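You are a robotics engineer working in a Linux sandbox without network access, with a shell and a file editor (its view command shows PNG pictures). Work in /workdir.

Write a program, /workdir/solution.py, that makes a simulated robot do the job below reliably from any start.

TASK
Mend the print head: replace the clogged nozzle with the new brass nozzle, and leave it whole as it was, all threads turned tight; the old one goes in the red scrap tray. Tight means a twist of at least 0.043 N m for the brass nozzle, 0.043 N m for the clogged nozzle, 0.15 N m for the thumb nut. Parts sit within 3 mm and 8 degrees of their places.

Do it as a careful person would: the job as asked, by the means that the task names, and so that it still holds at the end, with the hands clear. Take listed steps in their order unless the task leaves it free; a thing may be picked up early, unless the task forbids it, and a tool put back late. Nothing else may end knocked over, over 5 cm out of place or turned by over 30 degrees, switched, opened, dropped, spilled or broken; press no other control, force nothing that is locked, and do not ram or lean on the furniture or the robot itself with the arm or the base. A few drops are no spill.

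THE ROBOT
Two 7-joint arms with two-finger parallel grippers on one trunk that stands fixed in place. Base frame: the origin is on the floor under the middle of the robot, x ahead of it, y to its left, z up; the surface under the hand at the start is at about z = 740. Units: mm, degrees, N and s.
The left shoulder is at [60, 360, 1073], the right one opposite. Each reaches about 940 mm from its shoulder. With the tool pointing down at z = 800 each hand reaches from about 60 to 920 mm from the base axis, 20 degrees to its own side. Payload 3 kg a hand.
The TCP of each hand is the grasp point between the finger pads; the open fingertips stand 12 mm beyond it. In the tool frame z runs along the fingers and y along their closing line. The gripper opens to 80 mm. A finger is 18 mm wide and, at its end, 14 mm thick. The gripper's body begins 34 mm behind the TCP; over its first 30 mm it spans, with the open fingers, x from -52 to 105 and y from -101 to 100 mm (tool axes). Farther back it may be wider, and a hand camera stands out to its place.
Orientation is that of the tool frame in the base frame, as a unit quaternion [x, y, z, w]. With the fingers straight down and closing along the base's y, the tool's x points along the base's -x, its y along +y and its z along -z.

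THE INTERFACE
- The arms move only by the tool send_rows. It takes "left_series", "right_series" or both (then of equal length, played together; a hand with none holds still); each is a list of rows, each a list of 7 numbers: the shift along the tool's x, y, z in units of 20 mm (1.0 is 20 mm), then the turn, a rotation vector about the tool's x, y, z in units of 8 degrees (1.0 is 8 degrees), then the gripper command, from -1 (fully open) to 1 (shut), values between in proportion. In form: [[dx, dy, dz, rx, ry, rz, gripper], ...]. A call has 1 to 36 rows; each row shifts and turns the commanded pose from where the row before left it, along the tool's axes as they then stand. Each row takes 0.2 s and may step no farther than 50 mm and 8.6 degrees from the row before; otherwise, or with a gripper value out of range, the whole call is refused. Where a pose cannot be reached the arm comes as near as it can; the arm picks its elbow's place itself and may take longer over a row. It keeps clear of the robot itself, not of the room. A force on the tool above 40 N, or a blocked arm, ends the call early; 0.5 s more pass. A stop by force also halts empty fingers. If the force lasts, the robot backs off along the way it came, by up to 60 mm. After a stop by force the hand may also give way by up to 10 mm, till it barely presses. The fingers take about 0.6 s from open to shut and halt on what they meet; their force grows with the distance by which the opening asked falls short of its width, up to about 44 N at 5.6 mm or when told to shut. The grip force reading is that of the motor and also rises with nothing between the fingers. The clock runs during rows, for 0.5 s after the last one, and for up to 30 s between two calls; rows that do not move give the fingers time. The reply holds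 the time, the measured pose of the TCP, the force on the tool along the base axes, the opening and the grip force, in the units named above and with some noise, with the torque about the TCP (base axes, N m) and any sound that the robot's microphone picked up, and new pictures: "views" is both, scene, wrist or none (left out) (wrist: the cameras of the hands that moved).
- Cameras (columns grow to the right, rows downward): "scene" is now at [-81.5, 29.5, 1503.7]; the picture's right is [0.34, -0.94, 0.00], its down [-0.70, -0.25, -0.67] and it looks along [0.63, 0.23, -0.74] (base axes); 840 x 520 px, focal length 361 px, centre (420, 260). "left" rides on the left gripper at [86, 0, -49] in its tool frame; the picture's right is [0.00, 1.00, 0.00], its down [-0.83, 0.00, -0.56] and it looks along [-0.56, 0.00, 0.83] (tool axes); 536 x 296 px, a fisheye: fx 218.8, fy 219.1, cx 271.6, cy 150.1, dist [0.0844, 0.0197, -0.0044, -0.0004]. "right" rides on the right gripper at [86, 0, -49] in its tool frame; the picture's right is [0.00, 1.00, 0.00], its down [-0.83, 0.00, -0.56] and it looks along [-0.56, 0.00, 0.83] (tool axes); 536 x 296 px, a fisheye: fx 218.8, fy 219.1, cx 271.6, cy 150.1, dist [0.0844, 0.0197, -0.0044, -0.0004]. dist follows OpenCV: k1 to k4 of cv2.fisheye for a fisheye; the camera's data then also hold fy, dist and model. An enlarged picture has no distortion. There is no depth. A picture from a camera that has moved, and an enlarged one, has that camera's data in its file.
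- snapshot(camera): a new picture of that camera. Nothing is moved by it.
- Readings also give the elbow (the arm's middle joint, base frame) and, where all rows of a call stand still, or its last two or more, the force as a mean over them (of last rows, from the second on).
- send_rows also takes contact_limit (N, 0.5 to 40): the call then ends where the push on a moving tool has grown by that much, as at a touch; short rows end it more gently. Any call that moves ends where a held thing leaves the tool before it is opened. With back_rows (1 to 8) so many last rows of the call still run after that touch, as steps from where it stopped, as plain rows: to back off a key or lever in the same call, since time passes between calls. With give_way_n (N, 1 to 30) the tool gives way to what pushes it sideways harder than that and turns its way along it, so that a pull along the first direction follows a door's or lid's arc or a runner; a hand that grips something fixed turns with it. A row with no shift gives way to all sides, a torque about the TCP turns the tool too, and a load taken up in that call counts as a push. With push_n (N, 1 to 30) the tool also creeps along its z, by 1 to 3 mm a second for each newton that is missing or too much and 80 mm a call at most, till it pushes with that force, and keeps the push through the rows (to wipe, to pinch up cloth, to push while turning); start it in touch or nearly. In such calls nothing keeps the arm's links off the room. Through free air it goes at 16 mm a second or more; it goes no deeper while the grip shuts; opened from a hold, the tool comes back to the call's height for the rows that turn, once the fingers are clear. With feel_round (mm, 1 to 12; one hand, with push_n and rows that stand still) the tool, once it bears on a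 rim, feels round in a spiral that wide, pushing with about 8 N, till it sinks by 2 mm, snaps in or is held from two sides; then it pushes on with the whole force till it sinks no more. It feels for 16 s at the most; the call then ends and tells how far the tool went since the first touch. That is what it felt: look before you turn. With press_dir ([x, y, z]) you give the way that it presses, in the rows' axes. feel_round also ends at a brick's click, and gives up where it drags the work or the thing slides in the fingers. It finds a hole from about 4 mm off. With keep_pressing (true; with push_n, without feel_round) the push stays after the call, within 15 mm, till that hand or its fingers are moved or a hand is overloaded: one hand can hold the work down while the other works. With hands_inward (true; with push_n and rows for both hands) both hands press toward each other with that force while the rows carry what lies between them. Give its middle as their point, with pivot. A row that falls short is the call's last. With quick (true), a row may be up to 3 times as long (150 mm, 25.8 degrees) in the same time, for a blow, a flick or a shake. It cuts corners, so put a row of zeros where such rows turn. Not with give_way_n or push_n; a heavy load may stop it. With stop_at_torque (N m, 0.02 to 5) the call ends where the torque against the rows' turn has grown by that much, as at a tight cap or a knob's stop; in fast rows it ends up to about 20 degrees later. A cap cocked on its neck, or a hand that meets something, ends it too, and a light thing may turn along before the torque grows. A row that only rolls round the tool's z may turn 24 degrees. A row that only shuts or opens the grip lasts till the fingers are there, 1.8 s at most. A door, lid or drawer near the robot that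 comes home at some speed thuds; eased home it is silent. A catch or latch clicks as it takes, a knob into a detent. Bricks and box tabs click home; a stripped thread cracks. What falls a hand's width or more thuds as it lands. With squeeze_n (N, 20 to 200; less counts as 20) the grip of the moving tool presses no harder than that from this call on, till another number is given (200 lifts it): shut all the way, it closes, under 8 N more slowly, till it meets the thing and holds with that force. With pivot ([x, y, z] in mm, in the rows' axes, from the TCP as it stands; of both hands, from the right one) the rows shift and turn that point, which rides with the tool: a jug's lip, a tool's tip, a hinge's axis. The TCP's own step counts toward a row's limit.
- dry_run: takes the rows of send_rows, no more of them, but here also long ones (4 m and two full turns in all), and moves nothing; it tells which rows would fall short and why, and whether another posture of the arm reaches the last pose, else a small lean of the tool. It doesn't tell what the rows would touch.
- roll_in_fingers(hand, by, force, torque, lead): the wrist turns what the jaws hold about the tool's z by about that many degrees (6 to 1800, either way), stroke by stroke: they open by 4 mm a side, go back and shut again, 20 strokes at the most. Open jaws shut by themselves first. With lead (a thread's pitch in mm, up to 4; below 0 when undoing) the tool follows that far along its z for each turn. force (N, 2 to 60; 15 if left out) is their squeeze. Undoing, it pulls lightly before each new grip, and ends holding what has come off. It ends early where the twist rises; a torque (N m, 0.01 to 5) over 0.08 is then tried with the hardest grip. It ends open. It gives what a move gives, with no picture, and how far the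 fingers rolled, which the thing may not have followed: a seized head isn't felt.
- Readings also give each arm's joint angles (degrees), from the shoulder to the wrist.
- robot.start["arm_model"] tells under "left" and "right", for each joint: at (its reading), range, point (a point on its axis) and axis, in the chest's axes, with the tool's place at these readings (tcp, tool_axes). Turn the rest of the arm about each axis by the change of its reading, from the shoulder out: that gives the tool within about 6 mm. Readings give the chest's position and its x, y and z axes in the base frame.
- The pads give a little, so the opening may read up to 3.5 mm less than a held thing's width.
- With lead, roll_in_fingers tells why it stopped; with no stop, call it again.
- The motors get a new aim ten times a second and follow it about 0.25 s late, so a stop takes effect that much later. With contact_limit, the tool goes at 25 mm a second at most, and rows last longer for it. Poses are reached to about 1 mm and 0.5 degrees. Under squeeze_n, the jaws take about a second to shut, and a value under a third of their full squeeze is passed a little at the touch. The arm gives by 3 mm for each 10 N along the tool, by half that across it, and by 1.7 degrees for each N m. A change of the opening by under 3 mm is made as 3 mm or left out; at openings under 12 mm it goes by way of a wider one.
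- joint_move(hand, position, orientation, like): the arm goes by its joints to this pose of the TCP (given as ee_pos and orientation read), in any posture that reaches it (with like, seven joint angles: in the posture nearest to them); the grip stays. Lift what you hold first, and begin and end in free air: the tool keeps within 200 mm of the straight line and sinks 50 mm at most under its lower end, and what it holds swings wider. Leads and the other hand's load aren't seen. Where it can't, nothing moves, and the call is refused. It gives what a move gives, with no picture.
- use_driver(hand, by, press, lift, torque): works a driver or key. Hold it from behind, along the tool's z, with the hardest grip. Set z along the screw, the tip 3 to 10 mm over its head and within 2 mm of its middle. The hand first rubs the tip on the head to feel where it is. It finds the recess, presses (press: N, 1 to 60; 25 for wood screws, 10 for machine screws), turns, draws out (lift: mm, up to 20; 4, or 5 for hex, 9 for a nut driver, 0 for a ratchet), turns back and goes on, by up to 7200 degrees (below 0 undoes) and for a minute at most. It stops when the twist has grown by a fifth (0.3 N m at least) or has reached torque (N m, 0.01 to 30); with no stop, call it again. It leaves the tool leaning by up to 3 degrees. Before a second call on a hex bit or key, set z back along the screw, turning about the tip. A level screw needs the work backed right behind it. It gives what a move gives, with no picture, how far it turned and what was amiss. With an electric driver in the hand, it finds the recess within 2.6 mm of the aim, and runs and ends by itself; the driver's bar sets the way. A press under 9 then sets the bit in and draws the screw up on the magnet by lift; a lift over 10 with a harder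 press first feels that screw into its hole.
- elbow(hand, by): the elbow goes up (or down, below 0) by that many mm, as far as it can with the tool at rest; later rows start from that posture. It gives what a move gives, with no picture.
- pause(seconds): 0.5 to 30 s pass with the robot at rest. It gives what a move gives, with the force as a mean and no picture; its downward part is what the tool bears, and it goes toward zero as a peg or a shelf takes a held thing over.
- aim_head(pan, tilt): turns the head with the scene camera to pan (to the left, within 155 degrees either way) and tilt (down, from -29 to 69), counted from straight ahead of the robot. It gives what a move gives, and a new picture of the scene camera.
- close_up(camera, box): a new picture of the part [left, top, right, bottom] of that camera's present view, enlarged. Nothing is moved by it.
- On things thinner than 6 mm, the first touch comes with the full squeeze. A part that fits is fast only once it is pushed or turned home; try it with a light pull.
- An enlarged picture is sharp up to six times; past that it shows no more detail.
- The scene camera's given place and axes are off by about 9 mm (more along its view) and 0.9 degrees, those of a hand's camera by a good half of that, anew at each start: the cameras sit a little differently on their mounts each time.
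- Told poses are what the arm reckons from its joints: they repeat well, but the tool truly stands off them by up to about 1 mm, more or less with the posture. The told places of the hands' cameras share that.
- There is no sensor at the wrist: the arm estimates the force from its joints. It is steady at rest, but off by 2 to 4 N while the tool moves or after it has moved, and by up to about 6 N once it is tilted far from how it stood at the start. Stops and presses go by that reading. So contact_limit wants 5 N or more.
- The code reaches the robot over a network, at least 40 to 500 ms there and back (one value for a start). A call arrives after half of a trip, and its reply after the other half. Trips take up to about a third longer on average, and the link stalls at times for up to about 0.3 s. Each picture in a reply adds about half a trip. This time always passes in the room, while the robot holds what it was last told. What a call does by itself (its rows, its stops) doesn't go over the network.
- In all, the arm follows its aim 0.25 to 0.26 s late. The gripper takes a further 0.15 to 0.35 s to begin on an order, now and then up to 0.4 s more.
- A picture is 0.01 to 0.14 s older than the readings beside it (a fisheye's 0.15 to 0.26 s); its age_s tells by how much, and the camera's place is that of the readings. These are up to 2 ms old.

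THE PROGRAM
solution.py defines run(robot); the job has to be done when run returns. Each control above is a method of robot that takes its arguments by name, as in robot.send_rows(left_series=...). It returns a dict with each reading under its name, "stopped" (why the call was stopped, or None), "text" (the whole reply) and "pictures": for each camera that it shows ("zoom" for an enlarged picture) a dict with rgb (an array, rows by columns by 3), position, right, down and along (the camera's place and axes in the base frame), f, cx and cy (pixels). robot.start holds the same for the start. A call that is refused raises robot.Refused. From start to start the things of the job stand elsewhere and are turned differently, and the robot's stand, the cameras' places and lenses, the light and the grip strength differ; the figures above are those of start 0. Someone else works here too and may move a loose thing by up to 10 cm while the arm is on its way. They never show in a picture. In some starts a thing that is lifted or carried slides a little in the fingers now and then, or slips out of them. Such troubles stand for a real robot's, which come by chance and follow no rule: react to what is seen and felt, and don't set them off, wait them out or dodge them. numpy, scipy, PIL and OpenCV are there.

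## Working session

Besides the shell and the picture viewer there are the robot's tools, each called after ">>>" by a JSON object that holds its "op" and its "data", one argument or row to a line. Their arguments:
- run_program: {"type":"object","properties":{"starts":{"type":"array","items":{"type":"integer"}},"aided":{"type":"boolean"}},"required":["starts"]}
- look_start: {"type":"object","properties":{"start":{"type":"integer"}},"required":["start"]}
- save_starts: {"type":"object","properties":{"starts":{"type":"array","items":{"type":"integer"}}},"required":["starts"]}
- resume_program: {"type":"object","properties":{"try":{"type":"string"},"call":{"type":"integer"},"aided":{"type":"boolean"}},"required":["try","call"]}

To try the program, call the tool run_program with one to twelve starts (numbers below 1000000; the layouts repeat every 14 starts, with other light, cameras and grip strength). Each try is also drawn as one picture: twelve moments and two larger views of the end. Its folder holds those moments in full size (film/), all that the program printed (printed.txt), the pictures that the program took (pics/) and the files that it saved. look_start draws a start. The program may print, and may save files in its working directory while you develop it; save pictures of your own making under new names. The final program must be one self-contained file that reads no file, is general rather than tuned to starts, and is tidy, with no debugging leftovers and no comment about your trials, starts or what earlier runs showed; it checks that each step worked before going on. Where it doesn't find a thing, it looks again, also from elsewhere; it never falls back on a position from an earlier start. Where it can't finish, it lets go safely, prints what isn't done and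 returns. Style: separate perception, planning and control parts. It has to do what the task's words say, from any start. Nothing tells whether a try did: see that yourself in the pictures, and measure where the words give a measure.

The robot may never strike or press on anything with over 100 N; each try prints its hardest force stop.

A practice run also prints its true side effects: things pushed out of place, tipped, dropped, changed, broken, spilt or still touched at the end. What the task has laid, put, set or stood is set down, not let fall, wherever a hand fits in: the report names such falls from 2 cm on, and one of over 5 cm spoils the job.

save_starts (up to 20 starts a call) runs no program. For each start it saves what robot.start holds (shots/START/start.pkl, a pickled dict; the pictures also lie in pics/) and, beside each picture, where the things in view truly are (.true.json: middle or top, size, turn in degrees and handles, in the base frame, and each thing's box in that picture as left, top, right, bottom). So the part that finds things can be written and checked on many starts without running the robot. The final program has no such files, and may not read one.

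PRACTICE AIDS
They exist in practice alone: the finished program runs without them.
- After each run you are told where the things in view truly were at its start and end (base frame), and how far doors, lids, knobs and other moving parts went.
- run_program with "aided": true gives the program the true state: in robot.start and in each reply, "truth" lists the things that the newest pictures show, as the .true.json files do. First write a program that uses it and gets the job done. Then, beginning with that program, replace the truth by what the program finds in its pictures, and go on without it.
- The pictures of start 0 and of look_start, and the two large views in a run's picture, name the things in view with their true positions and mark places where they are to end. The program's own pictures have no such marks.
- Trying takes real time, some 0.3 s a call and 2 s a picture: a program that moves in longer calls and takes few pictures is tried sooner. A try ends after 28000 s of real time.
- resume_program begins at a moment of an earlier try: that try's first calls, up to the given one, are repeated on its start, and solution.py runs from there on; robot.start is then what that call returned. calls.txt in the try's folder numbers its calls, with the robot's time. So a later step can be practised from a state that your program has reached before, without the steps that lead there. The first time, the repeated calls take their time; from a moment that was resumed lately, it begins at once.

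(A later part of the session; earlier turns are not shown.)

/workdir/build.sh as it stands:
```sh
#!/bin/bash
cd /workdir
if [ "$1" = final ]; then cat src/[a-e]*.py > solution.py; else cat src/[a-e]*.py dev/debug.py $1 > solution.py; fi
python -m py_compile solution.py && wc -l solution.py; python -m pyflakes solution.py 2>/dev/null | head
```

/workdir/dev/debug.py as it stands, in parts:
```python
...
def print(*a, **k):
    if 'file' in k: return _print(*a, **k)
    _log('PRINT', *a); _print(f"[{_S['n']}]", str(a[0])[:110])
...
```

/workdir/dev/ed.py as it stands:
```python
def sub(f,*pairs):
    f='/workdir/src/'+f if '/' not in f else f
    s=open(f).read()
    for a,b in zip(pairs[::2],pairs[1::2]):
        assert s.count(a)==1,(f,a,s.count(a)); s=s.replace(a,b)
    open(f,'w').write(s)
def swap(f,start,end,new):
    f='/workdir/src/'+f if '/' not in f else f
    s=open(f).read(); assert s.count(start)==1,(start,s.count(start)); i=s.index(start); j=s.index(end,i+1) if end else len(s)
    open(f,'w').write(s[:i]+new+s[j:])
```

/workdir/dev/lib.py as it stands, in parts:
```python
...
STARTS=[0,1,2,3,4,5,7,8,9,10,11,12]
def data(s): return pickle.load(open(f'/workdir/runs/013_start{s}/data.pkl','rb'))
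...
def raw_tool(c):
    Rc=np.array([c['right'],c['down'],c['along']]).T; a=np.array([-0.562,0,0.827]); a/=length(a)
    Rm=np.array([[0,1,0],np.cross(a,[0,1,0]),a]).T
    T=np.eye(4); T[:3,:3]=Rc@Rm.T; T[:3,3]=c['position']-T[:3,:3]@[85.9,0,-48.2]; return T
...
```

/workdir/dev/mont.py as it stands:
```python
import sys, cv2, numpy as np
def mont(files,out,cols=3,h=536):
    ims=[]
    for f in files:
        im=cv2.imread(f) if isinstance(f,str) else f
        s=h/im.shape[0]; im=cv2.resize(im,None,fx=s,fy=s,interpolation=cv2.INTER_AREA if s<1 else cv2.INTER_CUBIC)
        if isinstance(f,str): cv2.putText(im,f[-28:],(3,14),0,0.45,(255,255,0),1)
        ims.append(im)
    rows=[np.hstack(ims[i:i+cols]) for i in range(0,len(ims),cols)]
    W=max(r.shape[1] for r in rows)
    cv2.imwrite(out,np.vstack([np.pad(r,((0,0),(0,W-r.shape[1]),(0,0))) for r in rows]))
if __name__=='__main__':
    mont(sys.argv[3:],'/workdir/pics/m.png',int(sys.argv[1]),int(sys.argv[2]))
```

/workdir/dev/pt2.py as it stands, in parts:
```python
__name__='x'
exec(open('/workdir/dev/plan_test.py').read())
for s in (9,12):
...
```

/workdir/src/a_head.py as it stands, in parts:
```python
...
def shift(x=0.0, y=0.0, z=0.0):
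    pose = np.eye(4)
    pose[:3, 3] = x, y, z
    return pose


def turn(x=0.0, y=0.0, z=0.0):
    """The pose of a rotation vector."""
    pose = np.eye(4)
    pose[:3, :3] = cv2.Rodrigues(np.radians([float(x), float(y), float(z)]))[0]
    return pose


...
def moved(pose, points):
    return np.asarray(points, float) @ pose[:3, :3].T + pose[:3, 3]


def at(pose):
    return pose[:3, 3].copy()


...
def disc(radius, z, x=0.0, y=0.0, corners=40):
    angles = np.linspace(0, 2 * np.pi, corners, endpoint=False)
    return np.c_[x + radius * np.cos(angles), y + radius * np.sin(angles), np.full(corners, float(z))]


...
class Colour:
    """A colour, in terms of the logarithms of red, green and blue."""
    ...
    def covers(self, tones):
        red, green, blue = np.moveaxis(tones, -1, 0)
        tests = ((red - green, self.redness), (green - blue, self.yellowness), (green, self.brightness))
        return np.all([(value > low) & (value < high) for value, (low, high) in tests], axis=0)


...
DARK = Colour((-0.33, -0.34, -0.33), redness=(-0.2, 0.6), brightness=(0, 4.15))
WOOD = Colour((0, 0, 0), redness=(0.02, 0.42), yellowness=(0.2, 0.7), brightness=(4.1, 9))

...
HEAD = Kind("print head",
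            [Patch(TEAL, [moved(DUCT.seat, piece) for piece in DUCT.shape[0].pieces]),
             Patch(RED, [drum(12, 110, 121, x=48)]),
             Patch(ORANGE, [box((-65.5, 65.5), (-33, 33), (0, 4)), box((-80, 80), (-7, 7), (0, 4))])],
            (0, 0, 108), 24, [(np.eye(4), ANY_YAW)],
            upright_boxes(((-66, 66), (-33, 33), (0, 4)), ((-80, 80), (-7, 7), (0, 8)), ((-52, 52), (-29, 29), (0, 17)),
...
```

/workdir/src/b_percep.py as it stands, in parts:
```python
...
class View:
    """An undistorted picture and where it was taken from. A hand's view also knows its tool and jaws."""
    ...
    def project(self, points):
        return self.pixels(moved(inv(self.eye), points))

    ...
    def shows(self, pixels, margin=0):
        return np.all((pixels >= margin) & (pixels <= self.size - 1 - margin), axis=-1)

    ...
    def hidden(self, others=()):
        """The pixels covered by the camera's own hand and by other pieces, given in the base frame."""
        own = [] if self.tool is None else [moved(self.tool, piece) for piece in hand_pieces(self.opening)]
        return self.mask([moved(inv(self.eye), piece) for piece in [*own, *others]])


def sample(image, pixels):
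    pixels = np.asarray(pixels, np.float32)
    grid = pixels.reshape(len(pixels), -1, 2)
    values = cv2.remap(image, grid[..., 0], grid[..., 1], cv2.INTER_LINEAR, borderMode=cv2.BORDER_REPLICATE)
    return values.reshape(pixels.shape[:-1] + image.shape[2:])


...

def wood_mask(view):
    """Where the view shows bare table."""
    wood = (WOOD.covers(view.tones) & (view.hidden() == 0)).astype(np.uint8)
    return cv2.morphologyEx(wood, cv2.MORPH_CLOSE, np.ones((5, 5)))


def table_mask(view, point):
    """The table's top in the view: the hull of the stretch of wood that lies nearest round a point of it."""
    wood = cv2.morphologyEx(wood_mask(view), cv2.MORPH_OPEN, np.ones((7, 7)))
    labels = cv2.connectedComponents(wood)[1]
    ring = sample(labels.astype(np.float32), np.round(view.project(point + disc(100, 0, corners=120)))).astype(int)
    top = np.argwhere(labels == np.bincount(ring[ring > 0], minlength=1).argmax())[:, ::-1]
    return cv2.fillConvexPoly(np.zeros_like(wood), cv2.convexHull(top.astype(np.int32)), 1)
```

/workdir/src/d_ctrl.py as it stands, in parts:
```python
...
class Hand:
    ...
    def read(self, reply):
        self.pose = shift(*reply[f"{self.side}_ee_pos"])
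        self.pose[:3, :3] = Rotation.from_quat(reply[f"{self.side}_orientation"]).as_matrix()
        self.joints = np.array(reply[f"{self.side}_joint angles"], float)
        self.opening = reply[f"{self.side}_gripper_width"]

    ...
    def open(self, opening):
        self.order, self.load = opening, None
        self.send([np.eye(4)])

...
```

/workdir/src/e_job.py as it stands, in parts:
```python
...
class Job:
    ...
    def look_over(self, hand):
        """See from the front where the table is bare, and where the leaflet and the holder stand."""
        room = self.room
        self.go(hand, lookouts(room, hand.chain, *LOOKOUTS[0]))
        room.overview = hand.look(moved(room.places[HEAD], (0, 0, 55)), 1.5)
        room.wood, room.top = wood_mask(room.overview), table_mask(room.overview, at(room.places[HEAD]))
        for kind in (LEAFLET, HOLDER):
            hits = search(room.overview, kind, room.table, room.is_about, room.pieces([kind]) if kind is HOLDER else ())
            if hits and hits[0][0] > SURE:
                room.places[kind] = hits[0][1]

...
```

```bash
cd /workdir && cat dev/debug.py && cat dev/lib.py && cat dev/ed.py && cat dev/plan_test.py && cat dev/v1.py && ls runs
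```

```text
# ---------------- development wrapper (not part of the final program) ----------------
import pickle, time, traceback, functools
np.set_printoptions(precision=1, suppress=True, linewidth=200)
_LOG = open('trace.txt', 'w'); _S = dict(n=0, t=0.0, depth=0, truth={}); _REC = []
def _log(*a):
    print(f"{_S['n']:4d} {_S['t']:6.1f} " + ' ' * _S['depth'] + ' '.join(str(x) for x in a), file=_LOG, flush=True)
def _fmt(v):
    if isinstance(v, Kind): return v.name.split()[0] if 'noz' in v.name else v.name.split()[-1]
    if isinstance(v, Hand): return v.side
    if isinstance(v, View): return f'pic{getattr(v, "n", 0)}'
    if isinstance(v, Option): return f'<c{v.cost:.1f} {_tool(v.pose)} w{v.opening:.0f} q{None if v.joints is None else v.joints.round().astype(int).tolist()}>'.replace(', ', ',')
    if isinstance(v, np.ndarray) and v.shape == (4, 4): return f'{at(v)}z{(v[:3, 2] * 100).round().astype(int)}y{azimuth(v[:3, 0]):.0f}'
    if isinstance(v, np.ndarray): return str(v) if v.size < 10 else '[..]'
    if isinstance(v, (float, np.floating)): return f'{v:.2f}'
    if isinstance(v, (list, tuple)): return '(' + ' '.join(_fmt(x) for x in v[:4]) + ')' if not (len(v) and isinstance(v[0], np.ndarray) and v[0].ndim == 2 and v[0].shape[1] == 3) else '..'
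    if callable(v): return getattr(v, '__name__', '.')
    return str(v)
def _tool(T):
    side = azimuth(T[:3, 1]) + 90
    return f"{at(T)} s{(side + 180) % 360 - 180:.0f} l{np.degrees(np.arctan2(T[:3, 2] @ heading(side), -T[2, 2])):.0f}"
class _Robot:
    def __init__(s, r): s.r = r; s.start = r.start; s.Refused = r.Refused
    def __getattr__(s, name):
        def call(**k):
            try: r = getattr(s.r, name)(**k)
            except s.r.Refused as e:
                _log('REFUSED', name, e); raise
            _S['n'] += 1; _S['t'] = r.get('time', _S['t'])
            for t in r.get('truth', ()):
                if 'centre' in t: _S['truth'][t['name']] = (t, _S['n'])
            side = k.get('hand') or ('left' if 'left_series' in k else 'right' if 'right_series' in k else None)
            if side:
                rows = k.get(side + '_series', ()); T = shift(*r[side + '_ee_pos']); T[:3, :3] = Rotation.from_quat(r[side + '_orientation']).as_matrix()
                known = ('left', 'right', 'chest', 'head', 'time', 'stops so far', 'text', 'pictures', 'truth')
                extra = {a: b for a, b in r.items() if not a.startswith(known) and b is not None}
                _log('.', name[:4], side[0], len(rows), {a: (b if not isinstance(b, list) else '..') for a, b in k.items() if 'series' not in a and a != 'hand'} or '', _tool(T), 'w', r[side + '_gripper_width'], 'F', np.array(r[side + '_contact_force']),
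                     np.round(r[side + '_joint angles']).astype(int) if len(rows) > 12 or not rows else '', str(extra)[:260] if extra else '')
            return r
        return call
def _wrap(owner, name, pre=False, rec=False):
    f = owner[name] if isinstance(owner, dict) else getattr(owner, name)
    @functools.wraps(f)
    def g(*a, **k):
        args = ' '.join(_fmt(x) for x in a if not isinstance(x, (Job, Room)) and not (isinstance(x, list) and x and isinstance(x[0], Option)))
        if pre: _log('>', name, args)
        _S['depth'] += 1; t0 = time.process_time()
        try: r = f(*a, **k)
        except Exception as e:
            _S['depth'] -= 1; _log('!', name, repr(e)[:200]); raise
        _S['depth'] -= 1
        if not pre or r is not None: _log('=', name, '' if pre else args, '->', _fmt(r), f'{time.process_time() - t0:.1f}s' if time.process_time() - t0 > 1 and not pre else '')
        if rec and isinstance(a[0], View):
            _REC.append(dict(f=name, n=a[0].n, tool=a[0].tool, opening=a[0].opening, mount=a[0].m, kind=getattr(a[1], 'name', None) if len(a) > 1 else None,
                             arg=[x for x in a[2:] if isinstance(x, (np.ndarray, float))], res=r if name != 'search' else r[:3]))
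            t = _S['truth'].get(_REC[-1]['kind'])
            if t and t[1] == _S['n']:
                _REC[-1]['truth'] = t[0]
                pose = a[0].tool @ r[0] if name == 'in_hand' else r[0][1] if name == 'search' and r else None
                _log('   truth', t[0]['centre'], 'yaw', t[0]['yaw'], 'tilt', t[0]['tilt'], '' if pose is None else f'mine {moved(pose, (a[1].corners.min(0) + a[1].corners.max(0)) / 2)} tilt {angle_between(pose[:3, 2], UP):.1f}', f"intool {moved(inv(a[0].tool), t[0]['centre'])}" if name == 'in_hand' else '')
        return r
    owner.__setitem__(name, g) if isinstance(owner, dict) else setattr(owner, name, g)
_vinit = View.__init__
def _vi(s, picture, tool=None, opening=None, mount=np.zeros(6)):
    _vinit(s, picture, tool, opening, mount); s.n = _S['n'] + 1; s.m = mount
View.__init__ = _vi
for _n in [n for n in vars(Job) if not n.startswith('_') and n not in ('steps', 'run', 'insist', 'use', 'go', 'table_spots', 'approach', 'height_on_seat') and callable(getattr(Job, n))]: _wrap(Job, _n, pre=True)
for _n in ('swing_over',): _wrap(Hand, _n, pre=True)
for _n in ('choose', 'lower'): _wrap(Hand, _n)
for _n in ('search', 'in_hand', 'on_seat', 'calibrate_on_pads'): _wrap(globals(), _n, rec=True)
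for _n in ('calibrate_on_head', 'effort'): _wrap(globals(), _n)
_loc = Job.locate
def _locate(s, hand, kind):
    r = _loc(s, hand, kind); _log('   located', _fmt(s.room.places.get(kind)), 'truth', *([_S['truth'][kind.name][0][k] for k in ('centre', 'yaw', 'tilt')] if kind.name in _S['truth'] else ())); return r
Job.locate = _locate
_print = print
def print(*a, **k):
    if 'file' in k: return _print(*a, **k)
    _log('PRINT', *a); _print(f"[{_S['n']}]", str(a[0])[:110])
_run = run
def run(robot):
    try:
        _run(_Robot(robot))
    except Exception:
        _log(traceback.format_exc()); _print(traceback.format_exc()[-500:])
    finally:
        pickle.dump(_REC, open('rec.pkl', 'wb')); _print('calls', _S['n'], 'time', _S['t'], 'cpu', round(time.process_time()))
import pickle,sys,glob,json,os
sys.path.insert(0,'/workdir/dev')
from mont import mont
for _f in sorted(glob.glob('/workdir/src/[a-c]*.py')): exec(compile(open(_f).read(),_f,'exec'))
np.set_printoptions(precision=2,suppress=True,linewidth=180)
def mkpose(p,q):
    T=np.eye(4); T[:3,:3]=Rotation.from_quat(q).as_matrix(); T[:3,3]=p; return T
def draw(sights,values,img=None,k=1):
    out={}
    for s in sights:
        im=out.setdefault(id(s.view),cv2.resize(((s.view.rgb[...,::-1]/255.)**0.7*255).astype('uint8'),None,fx=k,fy=k,interpolation=cv2.INTER_CUBIC))
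        p,n,c=outline(s.view,s.shape,s.seen(values),s.hidden)
        if len(p)==0: continue
        px=s.view.pixels(moved(s.seen(values),p)); o,st=edge_offsets(s.view,px,n,c,3)
        for q,oo,ss in zip(px,o,st):
            cv2.circle(im,tuple(np.round(((q+.5)*k-.5)*8).astype(int)),6,(0,255,0) if abs(oo)<1.6 and ss>0.07 else (255,0,255),-1,cv2.LINE_AA,3)
    return list(out.values())
STARTS=[0,1,2,3,4,5,7,8,9,10,11,12]
def data(s): return pickle.load(open(f'/workdir/runs/013_start{s}/data.pkl','rb'))
def outline_x(view,shapes,seen,hidden):
    """outline of shapes[0], with the same points on each of the other shapes"""
    src=open('/workdir/src/b_percep.py').read()
    global _ox
    if '_ox' not in globals():
        s=src[src.index('def outline('):src.index('def edge_offsets')]
        s=s.replace('def outline(view, shape,','def _ox(view, shape, K,').replace('np.zeros((0, 8))','np.zeros((0,3*K+5))').replace('moved(seen, piece)','moved(seen,piece[:,:3])').replace('moved(seen, points)','moved(seen,points[:,:3])').replace('[3, 5]','[3*K,3*K+2]')
        exec(s,globals())
    merged=[Patch(ps[0].colour,[np.hstack(pc) for pc in zip(*[p.pieces for p in ps])],ps[0].facing) for ps in zip(*shapes)]
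    p,n,c=_ox(view,merged,len(shapes),seen,hidden)
    return p.reshape(len(p),len(shapes),3).transpose(1,0,2),n,c
def bundle(P,keys,groups,reach=4,sig=1.0):
    """groups: list of dict(m=values, sp=spreads, sights=fn(P,m)->list of Sight). One Gauss-Newton step on shape and poses."""
    K=len(keys); A=np.eye(K)/sig**2; b=np.zeros(K); keep=[]; tot=[]
    Ps=[P]+[{**P,k:P[k]+0.02} for k in keys]
    for g in groups:
        m=g['m']; sp=np.array(g['sp'],float); fr=np.flatnonzero(sp)
        SS=g['sights'](P,m); shp=[g['shapes'](p) for p in Ps]; Js=[];Jm=[];r=[];w=[]
        for i,s in enumerate(SS):
            p,n,c=outline_x(s.view,[x[i] for x in shp],s.seen(m),s.hidden)
            if p.shape[1]<5: continue
            f=lambda pts,mm: np.sum(s.view.pixels(moved(s.seen(mm),pts))*n,1)
            o,st=edge_offsets(s.view,s.view.pixels(moved(s.seen(m),p[0])),n,c,reach); b0=f(p[0],m)
            Js.append(np.array([f(x,m)-b0 for x in p[1:]]).T/0.02); Jm.append(np.array([f(p[0],m+0.02*np.eye(len(m))[k])-b0 for k in fr]).T/0.02)
            r.append(-o); w.append(np.clip((st-.04)/.12,0,1)/(1+(o/(reach/3))**2)**2/4)
        Js,Jm,r,w=map(np.concatenate,(Js,Jm,r,w)); tot.append(np.abs(r))
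        Amm=Jm.T@(w[:,None]*Jm)+np.diag(sp[fr]**-2); Asm=Js.T@(w[:,None]*Jm); bm=Jm.T@(w*r)+m[fr]/sp[fr]**2
        A+=Js.T@(w[:,None]*Js)-Asm@np.linalg.solve(Amm,Asm.T); b+=Js.T@(w*r)-Asm@np.linalg.solve(Amm,bm); keep.append((Amm,Asm,bm,fr))
    ds=-np.linalg.solve(A,b)
    for g,(Amm,Asm,bm,fr) in zip(groups,keep): g['m'][fr]-=np.linalg.solve(Amm,bm+Asm.T@ds)
    return {**P,**{k:P[k]+d for k,d in zip(keys,ds)}},np.median(np.concatenate(tot))
def fmt(P): return ' '.join(f'{k}={v:.2f}' for k,v in P.items())
def wire(view,pieces,T=np.eye(4),im=None,k=1,col=(0,255,0)):
    if im is None: im=cv2.resize(((view.rgb[...,::-1]/255.)**0.6*255).astype('uint8'),None,fx=k,fy=k,interpolation=cv2.INTER_CUBIC)
    for pc in pieces:
        px=np.round(((view.project(moved(T,pc))+.5)*k-.5)*8).astype(np.int32)
        if len(pc)==8:
            for i in range(8):
                for b in (1,2,4):
                    if not i&b: cv2.line(im,tuple(px[i]),tuple(px[i|b]),col,1,cv2.LINE_AA,3)
        else: cv2.polylines(im,[cv2.convexHull(px)],True,col,1,cv2.LINE_AA,3)
    return im
def raw_tool(c):
    Rc=np.array([c['right'],c['down'],c['along']]).T; a=np.array([-0.562,0,0.827]); a/=length(a)
    Rm=np.array([[0,1,0],np.cross(a,[0,1,0]),a]).T
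    T=np.eye(4); T[:3,:3]=Rc@Rm.T; T[:3,3]=c['position']-T[:3,:3]@[85.9,0,-48.2]; return T
def truth0(s):
    out={}
    for f in glob.glob(f'/workdir/shots/{s}/pics/*.true.json'):
        for t in json.load(open(f))['things']:
            if 'centre' in t or t['name'] not in out: out[t['name']]=t
    return out
KINDS={k.name:k for k in (NEW_NOZZLE,OLD_NOZZLE,NUT,SOCK,DUCT,TRAY,HOLDER,LEAFLET,HEAD)}
def pic(run,n):
    cl=[int(l.split()[0]) for l in open(f'/workdir/runs/{run}/calls.txt') if l.split()[-1]=='close_up']
    fs=sorted(glob.glob(f'/workdir/runs/{run}/pics/*_zoom.png'),key=lambda f:int(os.path.basename(f).split('_')[0]))
    f=fs[cl.index(n-1)]; p=json.load(open(f[:-4]+'.json')); p={k:np.array(v) if isinstance(v,list) else v for k,v in p.items()}
    p['rgb']=cv2.imread(f)[...,::-1].copy(); return p
def recs(run,f=None,kind=None):
    out=[r for r in pickle.load(open(f'/workdir/runs/{run}/rec.pkl','rb')) if (f is None or r['f']==f) and (kind is None or kind in (r['kind'] or ''))]
    for r in out: r['run']=run
    return out
def view_of(r): return View(pic(r['run'],r['n']),r['tool'],r['opening'],r['mount'])
def overlay(v,kind,pose,text='',others=()):
    im=draw([Sight(v,kind.shape,lambda _: inv(v.eye)@pose,v.hidden(others))],None)[0]
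    cv2.putText(im,text,(3,22),0,0.7,(255,255,0),2); return im
def jaws(v,kind): return v.tool@np.diag([1,min(1,v.opening/(2*kind.radius)) if kind is SOCK else 1,1,1])
def sub(f,*pairs):
    f='/workdir/src/'+f if '/' not in f else f
    s=open(f).read()
    for a,b in zip(pairs[::2],pairs[1::2]):
        assert s.count(a)==1,(f,a,s.count(a)); s=s.replace(a,b)
    open(f,'w').write(s)
def swap(f,start,end,new):
    f='/workdir/src/'+f if '/' not in f else f
    s=open(f).read(); assert s.count(start)==1,(start,s.count(start)); i=s.index(start); j=s.index(end,i+1) if end else len(s)
    open(f,'w').write(s[:i]+new+s[j:])
exec(open('/workdir/dev/lib.py').read())
import time
P,M=pickle.load(open('/workdir/dev/M2.pkl','rb'))
TIP={0:38,1:78,2:-160,3:95,4:40,5:97,7:-84,8:-131,9:47,10:135,11:105,12:88}
def mkroom(s):
    d=data(s); room=Room(740); H=shift(d['H'][0],d['H'][1],740)@turn(z=d['face']+90); room.places[HEAD]=H
    v=View(d['over'],raw_tool(d['over']),80,M[s][:6]); room.overview=v; room.wood=wood_mask(v)
    for k in (LEAFLET,TRAY,HOLDER):
        room.places[k]=search(v,k,740,room.is_about,room.pieces() if k is not LEAFLET else ())[0][1]
    N=d['truth']['brass nozzle']['centre']; room.places[NEW_NOZZLE]=shift(N[0],N[1],740)@turn(z=TIP[s])@lying(6.5,18.5)
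    st=pickle.load(open(f'/workdir/shots/{s}/start.pkl','rb'))
    return room,{x:Chain(st,x) for x in ('left','right')}
def desc(o):
    if o is None: return 'NONE'
    z=o.pose[:3,2]; x=o.pose[:3,0]; y=o.pose[:3,1]; side=azimuth(y)+90
    return f"c{o.cost:.1f} {at(o.pose).round(0).astype(int).tolist()} side {(side+180)%360-180:.0f} lean {np.degrees(np.arctan2(z@heading(side),-z[2])):.0f} w{o.opening:.0f} q{o.joints.round(0).astype(int).tolist()}".replace(', ',',')
def why(room,balls,without=()):
    out=[]
    i=np.argmin(balls[:,2]-balls[:,3]); out.append(('table',round(float(balls[i,2]-balls[i,3]-740),1),i))
    for kind,pose in room.places.items():
        if kind in without: continue
        for k,(frame,*spans) in enumerate(kind.solids):
            spans=np.array(spans,float); o=np.abs(moved(inv(pose@frame),balls[:,:3])-spans.mean(1))-np.ptp(spans,axis=1)/2
            g=np.linalg.norm(np.maximum(o,0),axis=1)-balls[:,3]; i=g.argmin()
            if g[i]<0: out.append((kind.name,k,round(float(g[i]),1),i))
    return out
if __name__=='__main__':
  for s in STARTS:
    room,ch=mkroom(s); q0=np.array([3,-54,3,159,3,75,4.]); print('== start',s,'leaflet',moved(inv(room.places[HEAD]),at(room.places[LEAFLET])).round(0),azimuth(room.places[LEAFLET][:3,0]).__round__())
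    for side,c in ch.items():
        t=time.time(); e=effort(room,c,q0)
        if e>100: print('  ',side,'effort',round(e)); 
        N=room.places[NEW_NOZZLE]; g=choose(room,c,q0,mounting_grips(room,NEW_NOZZLE,N),[NEW_NOZZLE]); a=choose(room,c,q0,any_grips(room,NEW_NOZZLE,N),[NEW_NOZZLE]) if g is None else None
        held=inv(pointing((0,0,10.5),0,-10))@lying(6.5,24.5); ins=choose(room,c,q0,seatings(room,NEW_NOZZLE,held))
        held=inv(pointing((0,0,35),0))
        tr=choose(room,c,q0,placings(room,OLD_NOZZLE,held,tray_spots(room),25))
        print(f'  {side[0]} {e:.1f} | pick',desc(g) if g else 'ANY '+desc(a),'\n        ins',desc(ins),'| tray',desc(tr),round(time.time()-t,1))
exec(open('/workdir/dev/lib.py').read())
ims=[]
for r in recs('014_start8','in_hand')[:19]:
    v=view_of(r); k=KINDS[r['kind']]; h,q=in_hand(v,k,r['arg'][0]); print(r['n'],k.name,moved(r['arg'][0],k.middle),moved(h,k.middle),turn_of(h@inv(r['arg'][0])),round(q,2))
for s in STARTS:
    d=data(s); v=View(d['over'],raw_tool(d['over']),80); m=table_mask(v,np.r_[d['H'][:2],740]); im=v.rgb[...,::-1].copy(); im[m==0]//=3; im[(m>0)&(wood_mask(v)==0),0]=255; ims.append(im)
mont(ims,'pics/m.png',4,330)
002_start6
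003_start6
004_start6
005_start6
006_start6
007_start6
008_start9
009_start6
010_start6
011_start6
012_start6
013_start0
013_start1
013_start10
013_start11
013_start12
013_start2
013_start3
013_start4
013_start5
013_start7
013_start8
013_start9
014_start8
```

```bash
cd /workdir && cat > dev/v2.py <<'E'
exec(open('/workdir/dev/lib.py').read())
for s in STARTS:
    d=data(s); v=View(d['over'],raw_tool(d['over']),80); H=shift(d['H'][0],d['H'][1],740)@turn(z=d['face']+90)
    out=[]
    for p in [(-120,60,0),(120,100,0),(0,120,0),(-250,-50,0),(0,140,0),(0,215,0),(-150,230,0),(150,230,0)]:
        px=v.project(moved(H,[p]))
        t=sample(v.tones,px)[0]
        out.append(f'{t[1]:.2f},{t[0]-t[1]:.2f},{t[1]-t[2]:.2f}' if v.shows(px)[0] else '-')
    print(s,' | '.join(out))
ims=[cv2.cvtColor(data(s)['over']['rgb'],cv2.COLOR_RGB2BGR) for s in (0,2,12,9)]
mont(ims,'pics/m.png',4,400)
E
python dev/v2.py
```

```text
0 4.94,0.26,0.49 | 5.41,0.13,0.31 | 5.30,0.15,0.31 | 5.26,0.18,0.40 | 5.24,0.21,0.40 | 4.39,0.10,0.13 | 4.32,0.10,0.13 | 4.21,0.08,0.18
1 4.67,0.29,0.47 | 5.25,0.13,0.27 | 5.06,0.19,0.34 | 5.00,0.20,0.40 | 5.05,0.21,0.37 | 4.24,0.09,0.12 | 4.18,0.09,0.12 | 3.99,0.09,0.14
2 4.92,0.32,0.52 | 4.70,0.86,0.17 | 5.32,0.20,0.34 | 5.28,0.22,0.42 | 5.27,0.25,0.42 | 4.45,0.16,0.16 | 4.34,0.14,0.15 | 4.26,0.15,0.18
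3 5.06,0.30,0.51 | 5.55,0.05,0.27 | 5.40,0.19,0.32 | 5.29,0.23,0.40 | 5.34,0.25,0.40 | 4.63,0.15,0.15 | 4.30,0.16,0.16 | 4.35,0.14,0.16
4 4.94,0.27,0.48 | 5.44,0.13,0.29 | 5.30,0.16,0.29 | 5.23,0.17,0.38 | 5.23,0.21,0.39 | 4.50,0.09,0.13 | 4.34,0.11,0.12 | 4.28,0.10,0.15
5 4.82,0.23,0.42 | 5.59,0.00,0.21 | 5.36,0.12,0.29 | 5.38,0.14,0.36 | 5.39,0.14,0.30 | 4.44,0.05,0.10 | 4.35,0.04,0.12 | 4.37,0.05,0.10
7 4.82,0.30,0.45 | 5.30,0.16,0.30 | 5.17,0.19,0.32 | 5.12,0.22,0.40 | 5.12,0.24,0.38 | 4.40,0.12,0.13 | 4.21,0.13,0.12 | 4.06,0.12,0.14
8 4.85,0.29,0.44 | 5.41,0.12,0.26 | 5.24,0.18,0.27 | 5.16,0.20,0.36 | 5.19,0.23,0.35 | 4.41,0.11,0.10 | 4.26,0.13,0.10 | 4.14,0.12,0.11
9 5.05,0.28,0.49 | 5.56,0.03,0.26 | 5.40,0.18,0.30 | 5.33,0.21,0.39 | 5.37,0.22,0.36 | 4.59,0.12,0.14 | 4.35,0.12,0.13 | 4.38,0.11,0.15
10 4.78,0.29,0.49 | 4.96,0.33,0.31 | 5.27,0.15,0.29 | 5.12,0.21,0.41 | 5.16,0.22,0.39 | 4.38,0.11,0.14 | 4.12,0.12,0.13 | 4.18,0.12,0.14
11 4.89,0.24,0.45 | 5.14,0.12,0.31 | 5.10,0.16,0.32 | 5.08,0.18,0.39 | 5.02,0.21,0.39 | 4.48,0.09,0.11 | 4.17,0.08,0.13 | 3.98,0.12,0.14
12 4.80,0.31,0.53 | 5.24,0.16,0.37 | 5.14,0.19,0.39 | 4.98,0.22,0.49 | 5.07,0.24,0.48 | 4.53,0.11,0.20 | 4.16,0.14,0.19 | 4.24,0.11,0.21
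```

View /workdir/pics/m.png

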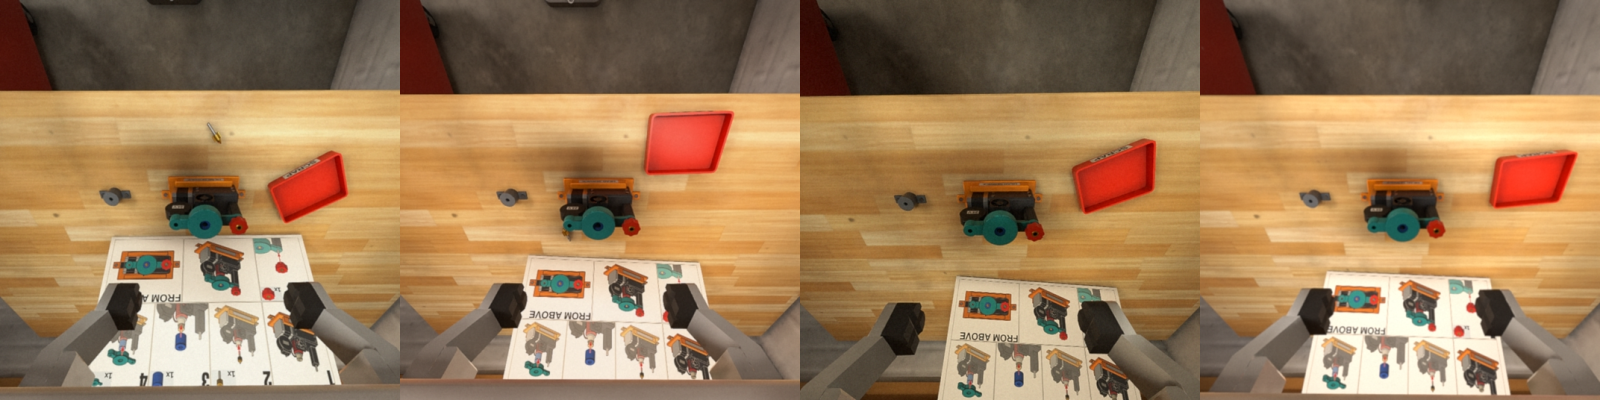

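```bash
cd /workdir && cat > /tmp/p.py <<'E'
exec(open('/workdir/dev/ed.py').read())
swap('b_percep.py','def wood_mask(view):',None,'''def table_masks(view, point):
    """Where the view shows bare wood, and the whole top of the table, given a point on it."""
    ring = np.round(view.project(point + disc(110, 0, corners=120)))
    warmth, woody = view.tones @ np.float32(WOOD.cue), WOOD.covers(view.tones) & (view.hidden() == 0)
    usual = np.median(sample(warmth, ring)[sample(woody.astype(np.uint8), ring) > 0])
    wood = cv2.morphologyEx((woody & (warmth > usual - 0.22)).astype(np.uint8), cv2.MORPH_CLOSE, np.ones((5, 5)))
    labels = cv2.connectedComponents(cv2.morphologyEx(wood, cv2.MORPH_OPEN, np.ones((7, 7))))[1]
    near = sample(labels.astype(np.float32), ring).astype(int)
    stretch = np.argwhere(labels == np.bincount(near[near > 0], minlength=1).argmax())[:, ::-1]
    top = cv2.fillConvexPoly(np.zeros_like(wood), cv2.convexHull(stretch.astype(np.int32)), 1)
    return wood & top, top
''')
sub('a_head.py','WOOD = Colour((0, 0, 0), redness=(0.02, 0.42), yellowness=(0.2, 0.7), brightness=(4.1, 9))','WOOD = Colour((0, 1.3, -1), redness=(-0.06, 0.45), yellowness=(0.12, 0.75), brightness=(4.0, 9))')
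sub('e_job.py','room.wood, room.top = wood_mask(room.overview), table_mask(room.overview, at(room.places[HEAD]))','room.wood, room.top = table_masks(room.overview, at(room.places[HEAD]))')
sub('/workdir/dev/plan_test.py','room.wood=wood_mask(v)','room.wood,room.top=table_masks(v,at(H))')
E
python /tmp/p.py; cat > dev/v1.py <<'E'
exec(open('/workdir/dev/lib.py').read())
ims=[]
for s in STARTS:
    d=data(s); v=View(d['over'],raw_tool(d['over']),80); w,m=table_masks(v,np.r_[d['H'][:2],740]); im=v.rgb[...,::-1].copy(); im[m==0]//=3; im[(m>0)&(w==0),0]=255; ims.append(im)
mont(ims,'pics/m.png',6,260)
E
python dev/v1.py
```

```text
(no output)
```

View /workdir/pics/m.png

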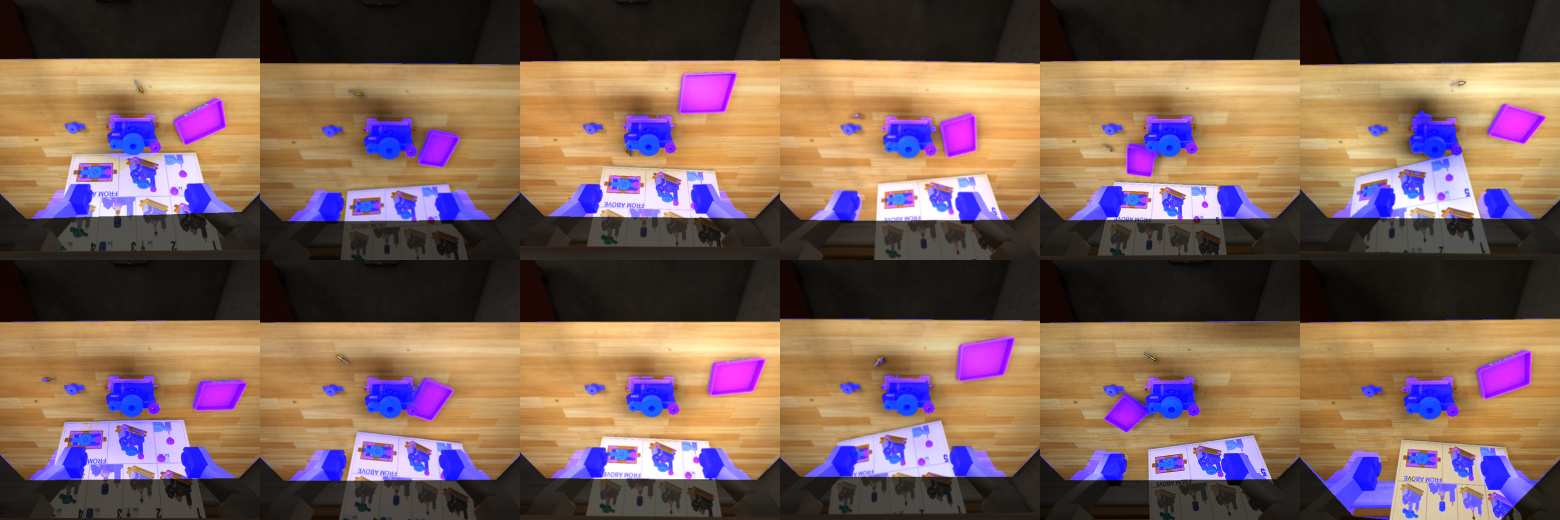

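```bash
cd /workdir && ./build.sh
```

```text
1558 solution.py
```

>>> {"op": "run_program", "data": {
  "starts": [0,4,5,12],
  "aided": true
}}

```text
start 0: the program ran to its end; ended at 1280 s after 758 calls; force stops 2, the hardest at 40 N; side effects: none; picture: runs/015_start0/film.png
truly, at the start (base frame, mm): fan duct middle [680.0, 103.0, 846.0], turned -90.0 degrees; brass nozzle middle [575.0, 117.0, 746.0], turned -143.0 degrees; silicone sock middle [680.0, 100.0, 840.0], turned -90.0 degrees; thumb nut middle [680.0, 148.0, 852.0], turned -90.0 degrees; red scrap tray top [669.0, 293.0, 744.0], turned -59.0 degrees; red scrap tray middle [669.0, 293.0, 751.0], turned -59.0 degrees
truly, at the end (base frame, mm): fan duct middle [777.0, 442.0, 748.0], turned 1.0 degrees; brass nozzle middle [575.0, 96.0, 747.0], turned 119.0 degrees; silicone sock middle [579.0, 200.0, 752.0], turned -60.0 degrees; thumb nut middle [581.0, 19.0, 748.0], turned -90.0 degrees; clogged nozzle middle [670.0, 293.0, 751.0], turned -59.0 degrees; red scrap tray top [669.0, 293.0, 744.0], turned -59.0 degrees
[268] Setback: the brass nozzle does not come to lie in a way that lets it be fitted
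[368] Setback: the brass nozzle does not come to lie in a way that lets it be fitted
[455] Setback: the brass nozzle does not come to lie in a way that lets it be fitted
[553] Setback: the brass nozzle does not come to lie in a way that lets it be fitted
[651] Setback: the brass nozzle does not come to lie in a way that lets it be fitted
[755] Setback: the brass nozzle does not come to lie in a way that lets it be fitted
[758] Not done: fit the brass nozzle; fit the silicone sock; fit the fan duct; fit the thumb nut; check the clogged 
calls 758 time 1279.6 cpu 82

start 4: the program ran to its end; ended at 1213 s after 404 calls; force stops 0; side effects: none; picture: runs/015_start4/film.png
truly, at the start (base frame, mm): fan duct middle [730.0, 53.0, 846.0], turned -90.0 degrees; brass nozzle middle [798.0, -153.0, 746.0], turned -140.0 degrees; thumb nut middle [730.0, 98.0, 852.0], turned -90.0 degrees; red scrap tray top [851.0, -51.0, 744.0], turned -12.0 degrees
truly, at the end (base frame, mm): fan duct middle [731.0, 53.0, 846.0], turned -90.0 degrees; brass nozzle middle [730.0, 50.0, 839.0], turned -175.0 degrees; thumb nut middle [730.0, 98.0, 852.0], turned -81.0 degrees; clogged nozzle middle [819.0, -40.0, 751.0], turned 61.0 degrees; red scrap tray top [852.0, -51.0, 744.0], turned -12.0 degrees
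[404] The print head is mended.
calls 404 time 1212.5 cpu 20

start 5: the program ran to its end; ended at 335 s after 116 calls; force stops 0; side effects: ph duct is still touched; picture: runs/015_start5/film.png
truly, at the start (base frame, mm): fan duct middle [780.0, 53.0, 846.0], turned -90.0 degrees; brass nozzle middle [659.0, 108.0, 746.0], turned -82.0 degrees; thumb nut middle [780.0, 98.0, 852.0], turned -90.0 degrees; red scrap tray top [765.0, 280.0, 744.0], turned -105.0 degrees; leaflet middle [1018.0, -30.0, 873.0], turned -74.0 degrees
truly, at the end (base frame, mm): fan duct middle [326.0, 360.0, 1092.0], turned -6.0 degrees; brass nozzle middle [659.0, 108.0, 746.0], turned -82.0 degrees; silicone sock middle [780.0, 50.0, 840.0], turned -90.0 degrees; thumb nut middle [682.0, 30.0, 748.0], turned -99.0 degrees; red scrap tray top [765.0, 280.0, 744.0], turned -105.0 degrees
[110] Setback: there is no room for the fan duct
[111] Setback: there is no room for the fan duct
[112] Setback: there is no room for the fan duct
[112] Setback: there is no room for the fan duct
[112] Setback: there is no room for the fan duct
[112] Setback: there is no room for the fan duct
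[116] Not done: take off the fan duct; take off the silicone sock; take off the clogged nozzle; fit the brass nozzle
calls 116 time 335.3 cpu 6

start 12: the program ran to its end; ended at 595 s after 207 calls; force stops 0; side effects: none; picture: runs/015_start12/film.png
truly, at the start (base frame, mm): fan duct middle [730.0, -47.0, 846.0], turned -90.0 degrees; brass nozzle middle [819.0, 24.0, 746.0], turned -93.0 degrees; thumb nut middle [730.0, -2.0, 852.0], turned -90.0 degrees; red scrap tray top [692.0, 146.0, 744.0], turned -67.0 degrees; red scrap tray middle [692.0, 146.0, 751.0], turned -67.0 degrees
truly, at the end (base frame, mm): fan duct middle [807.0, 271.0, 748.0], turned -31.0 degrees; brass nozzle middle [819.0, 24.0, 746.0], turned -93.0 degrees; silicone sock middle [631.0, -70.0, 752.0], turned -29.0 degrees; thumb nut middle [631.0, 10.0, 748.0], turned 1.0 degrees; clogged nozzle middle [694.0, 150.0, 751.0], turned -31.0 degrees; red scrap tray top [692.0, 147.0, 744.0], turned -67.0 degrees
[13] Setback: the hand's camera does not make out the print head
[103] Setback: something is in the way of the thumb nut
[196] Setback: no hand can get at the brass nozzle
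[197] Setback: no hand can get at the brass nozzle
[198] Setback: no hand can get at the brass nozzle
[199] Setback: no hand can get at the brass nozzle
[200] Setback: no hand can get at the brass nozzle
[201] Setback: no hand can get at the brass nozzle
[207] Not done: fit the brass nozzle; fit the silicone sock; fit the fan duct; fit the thumb nut; check the clogged 
calls 207 time 594.7 cpu 26
```

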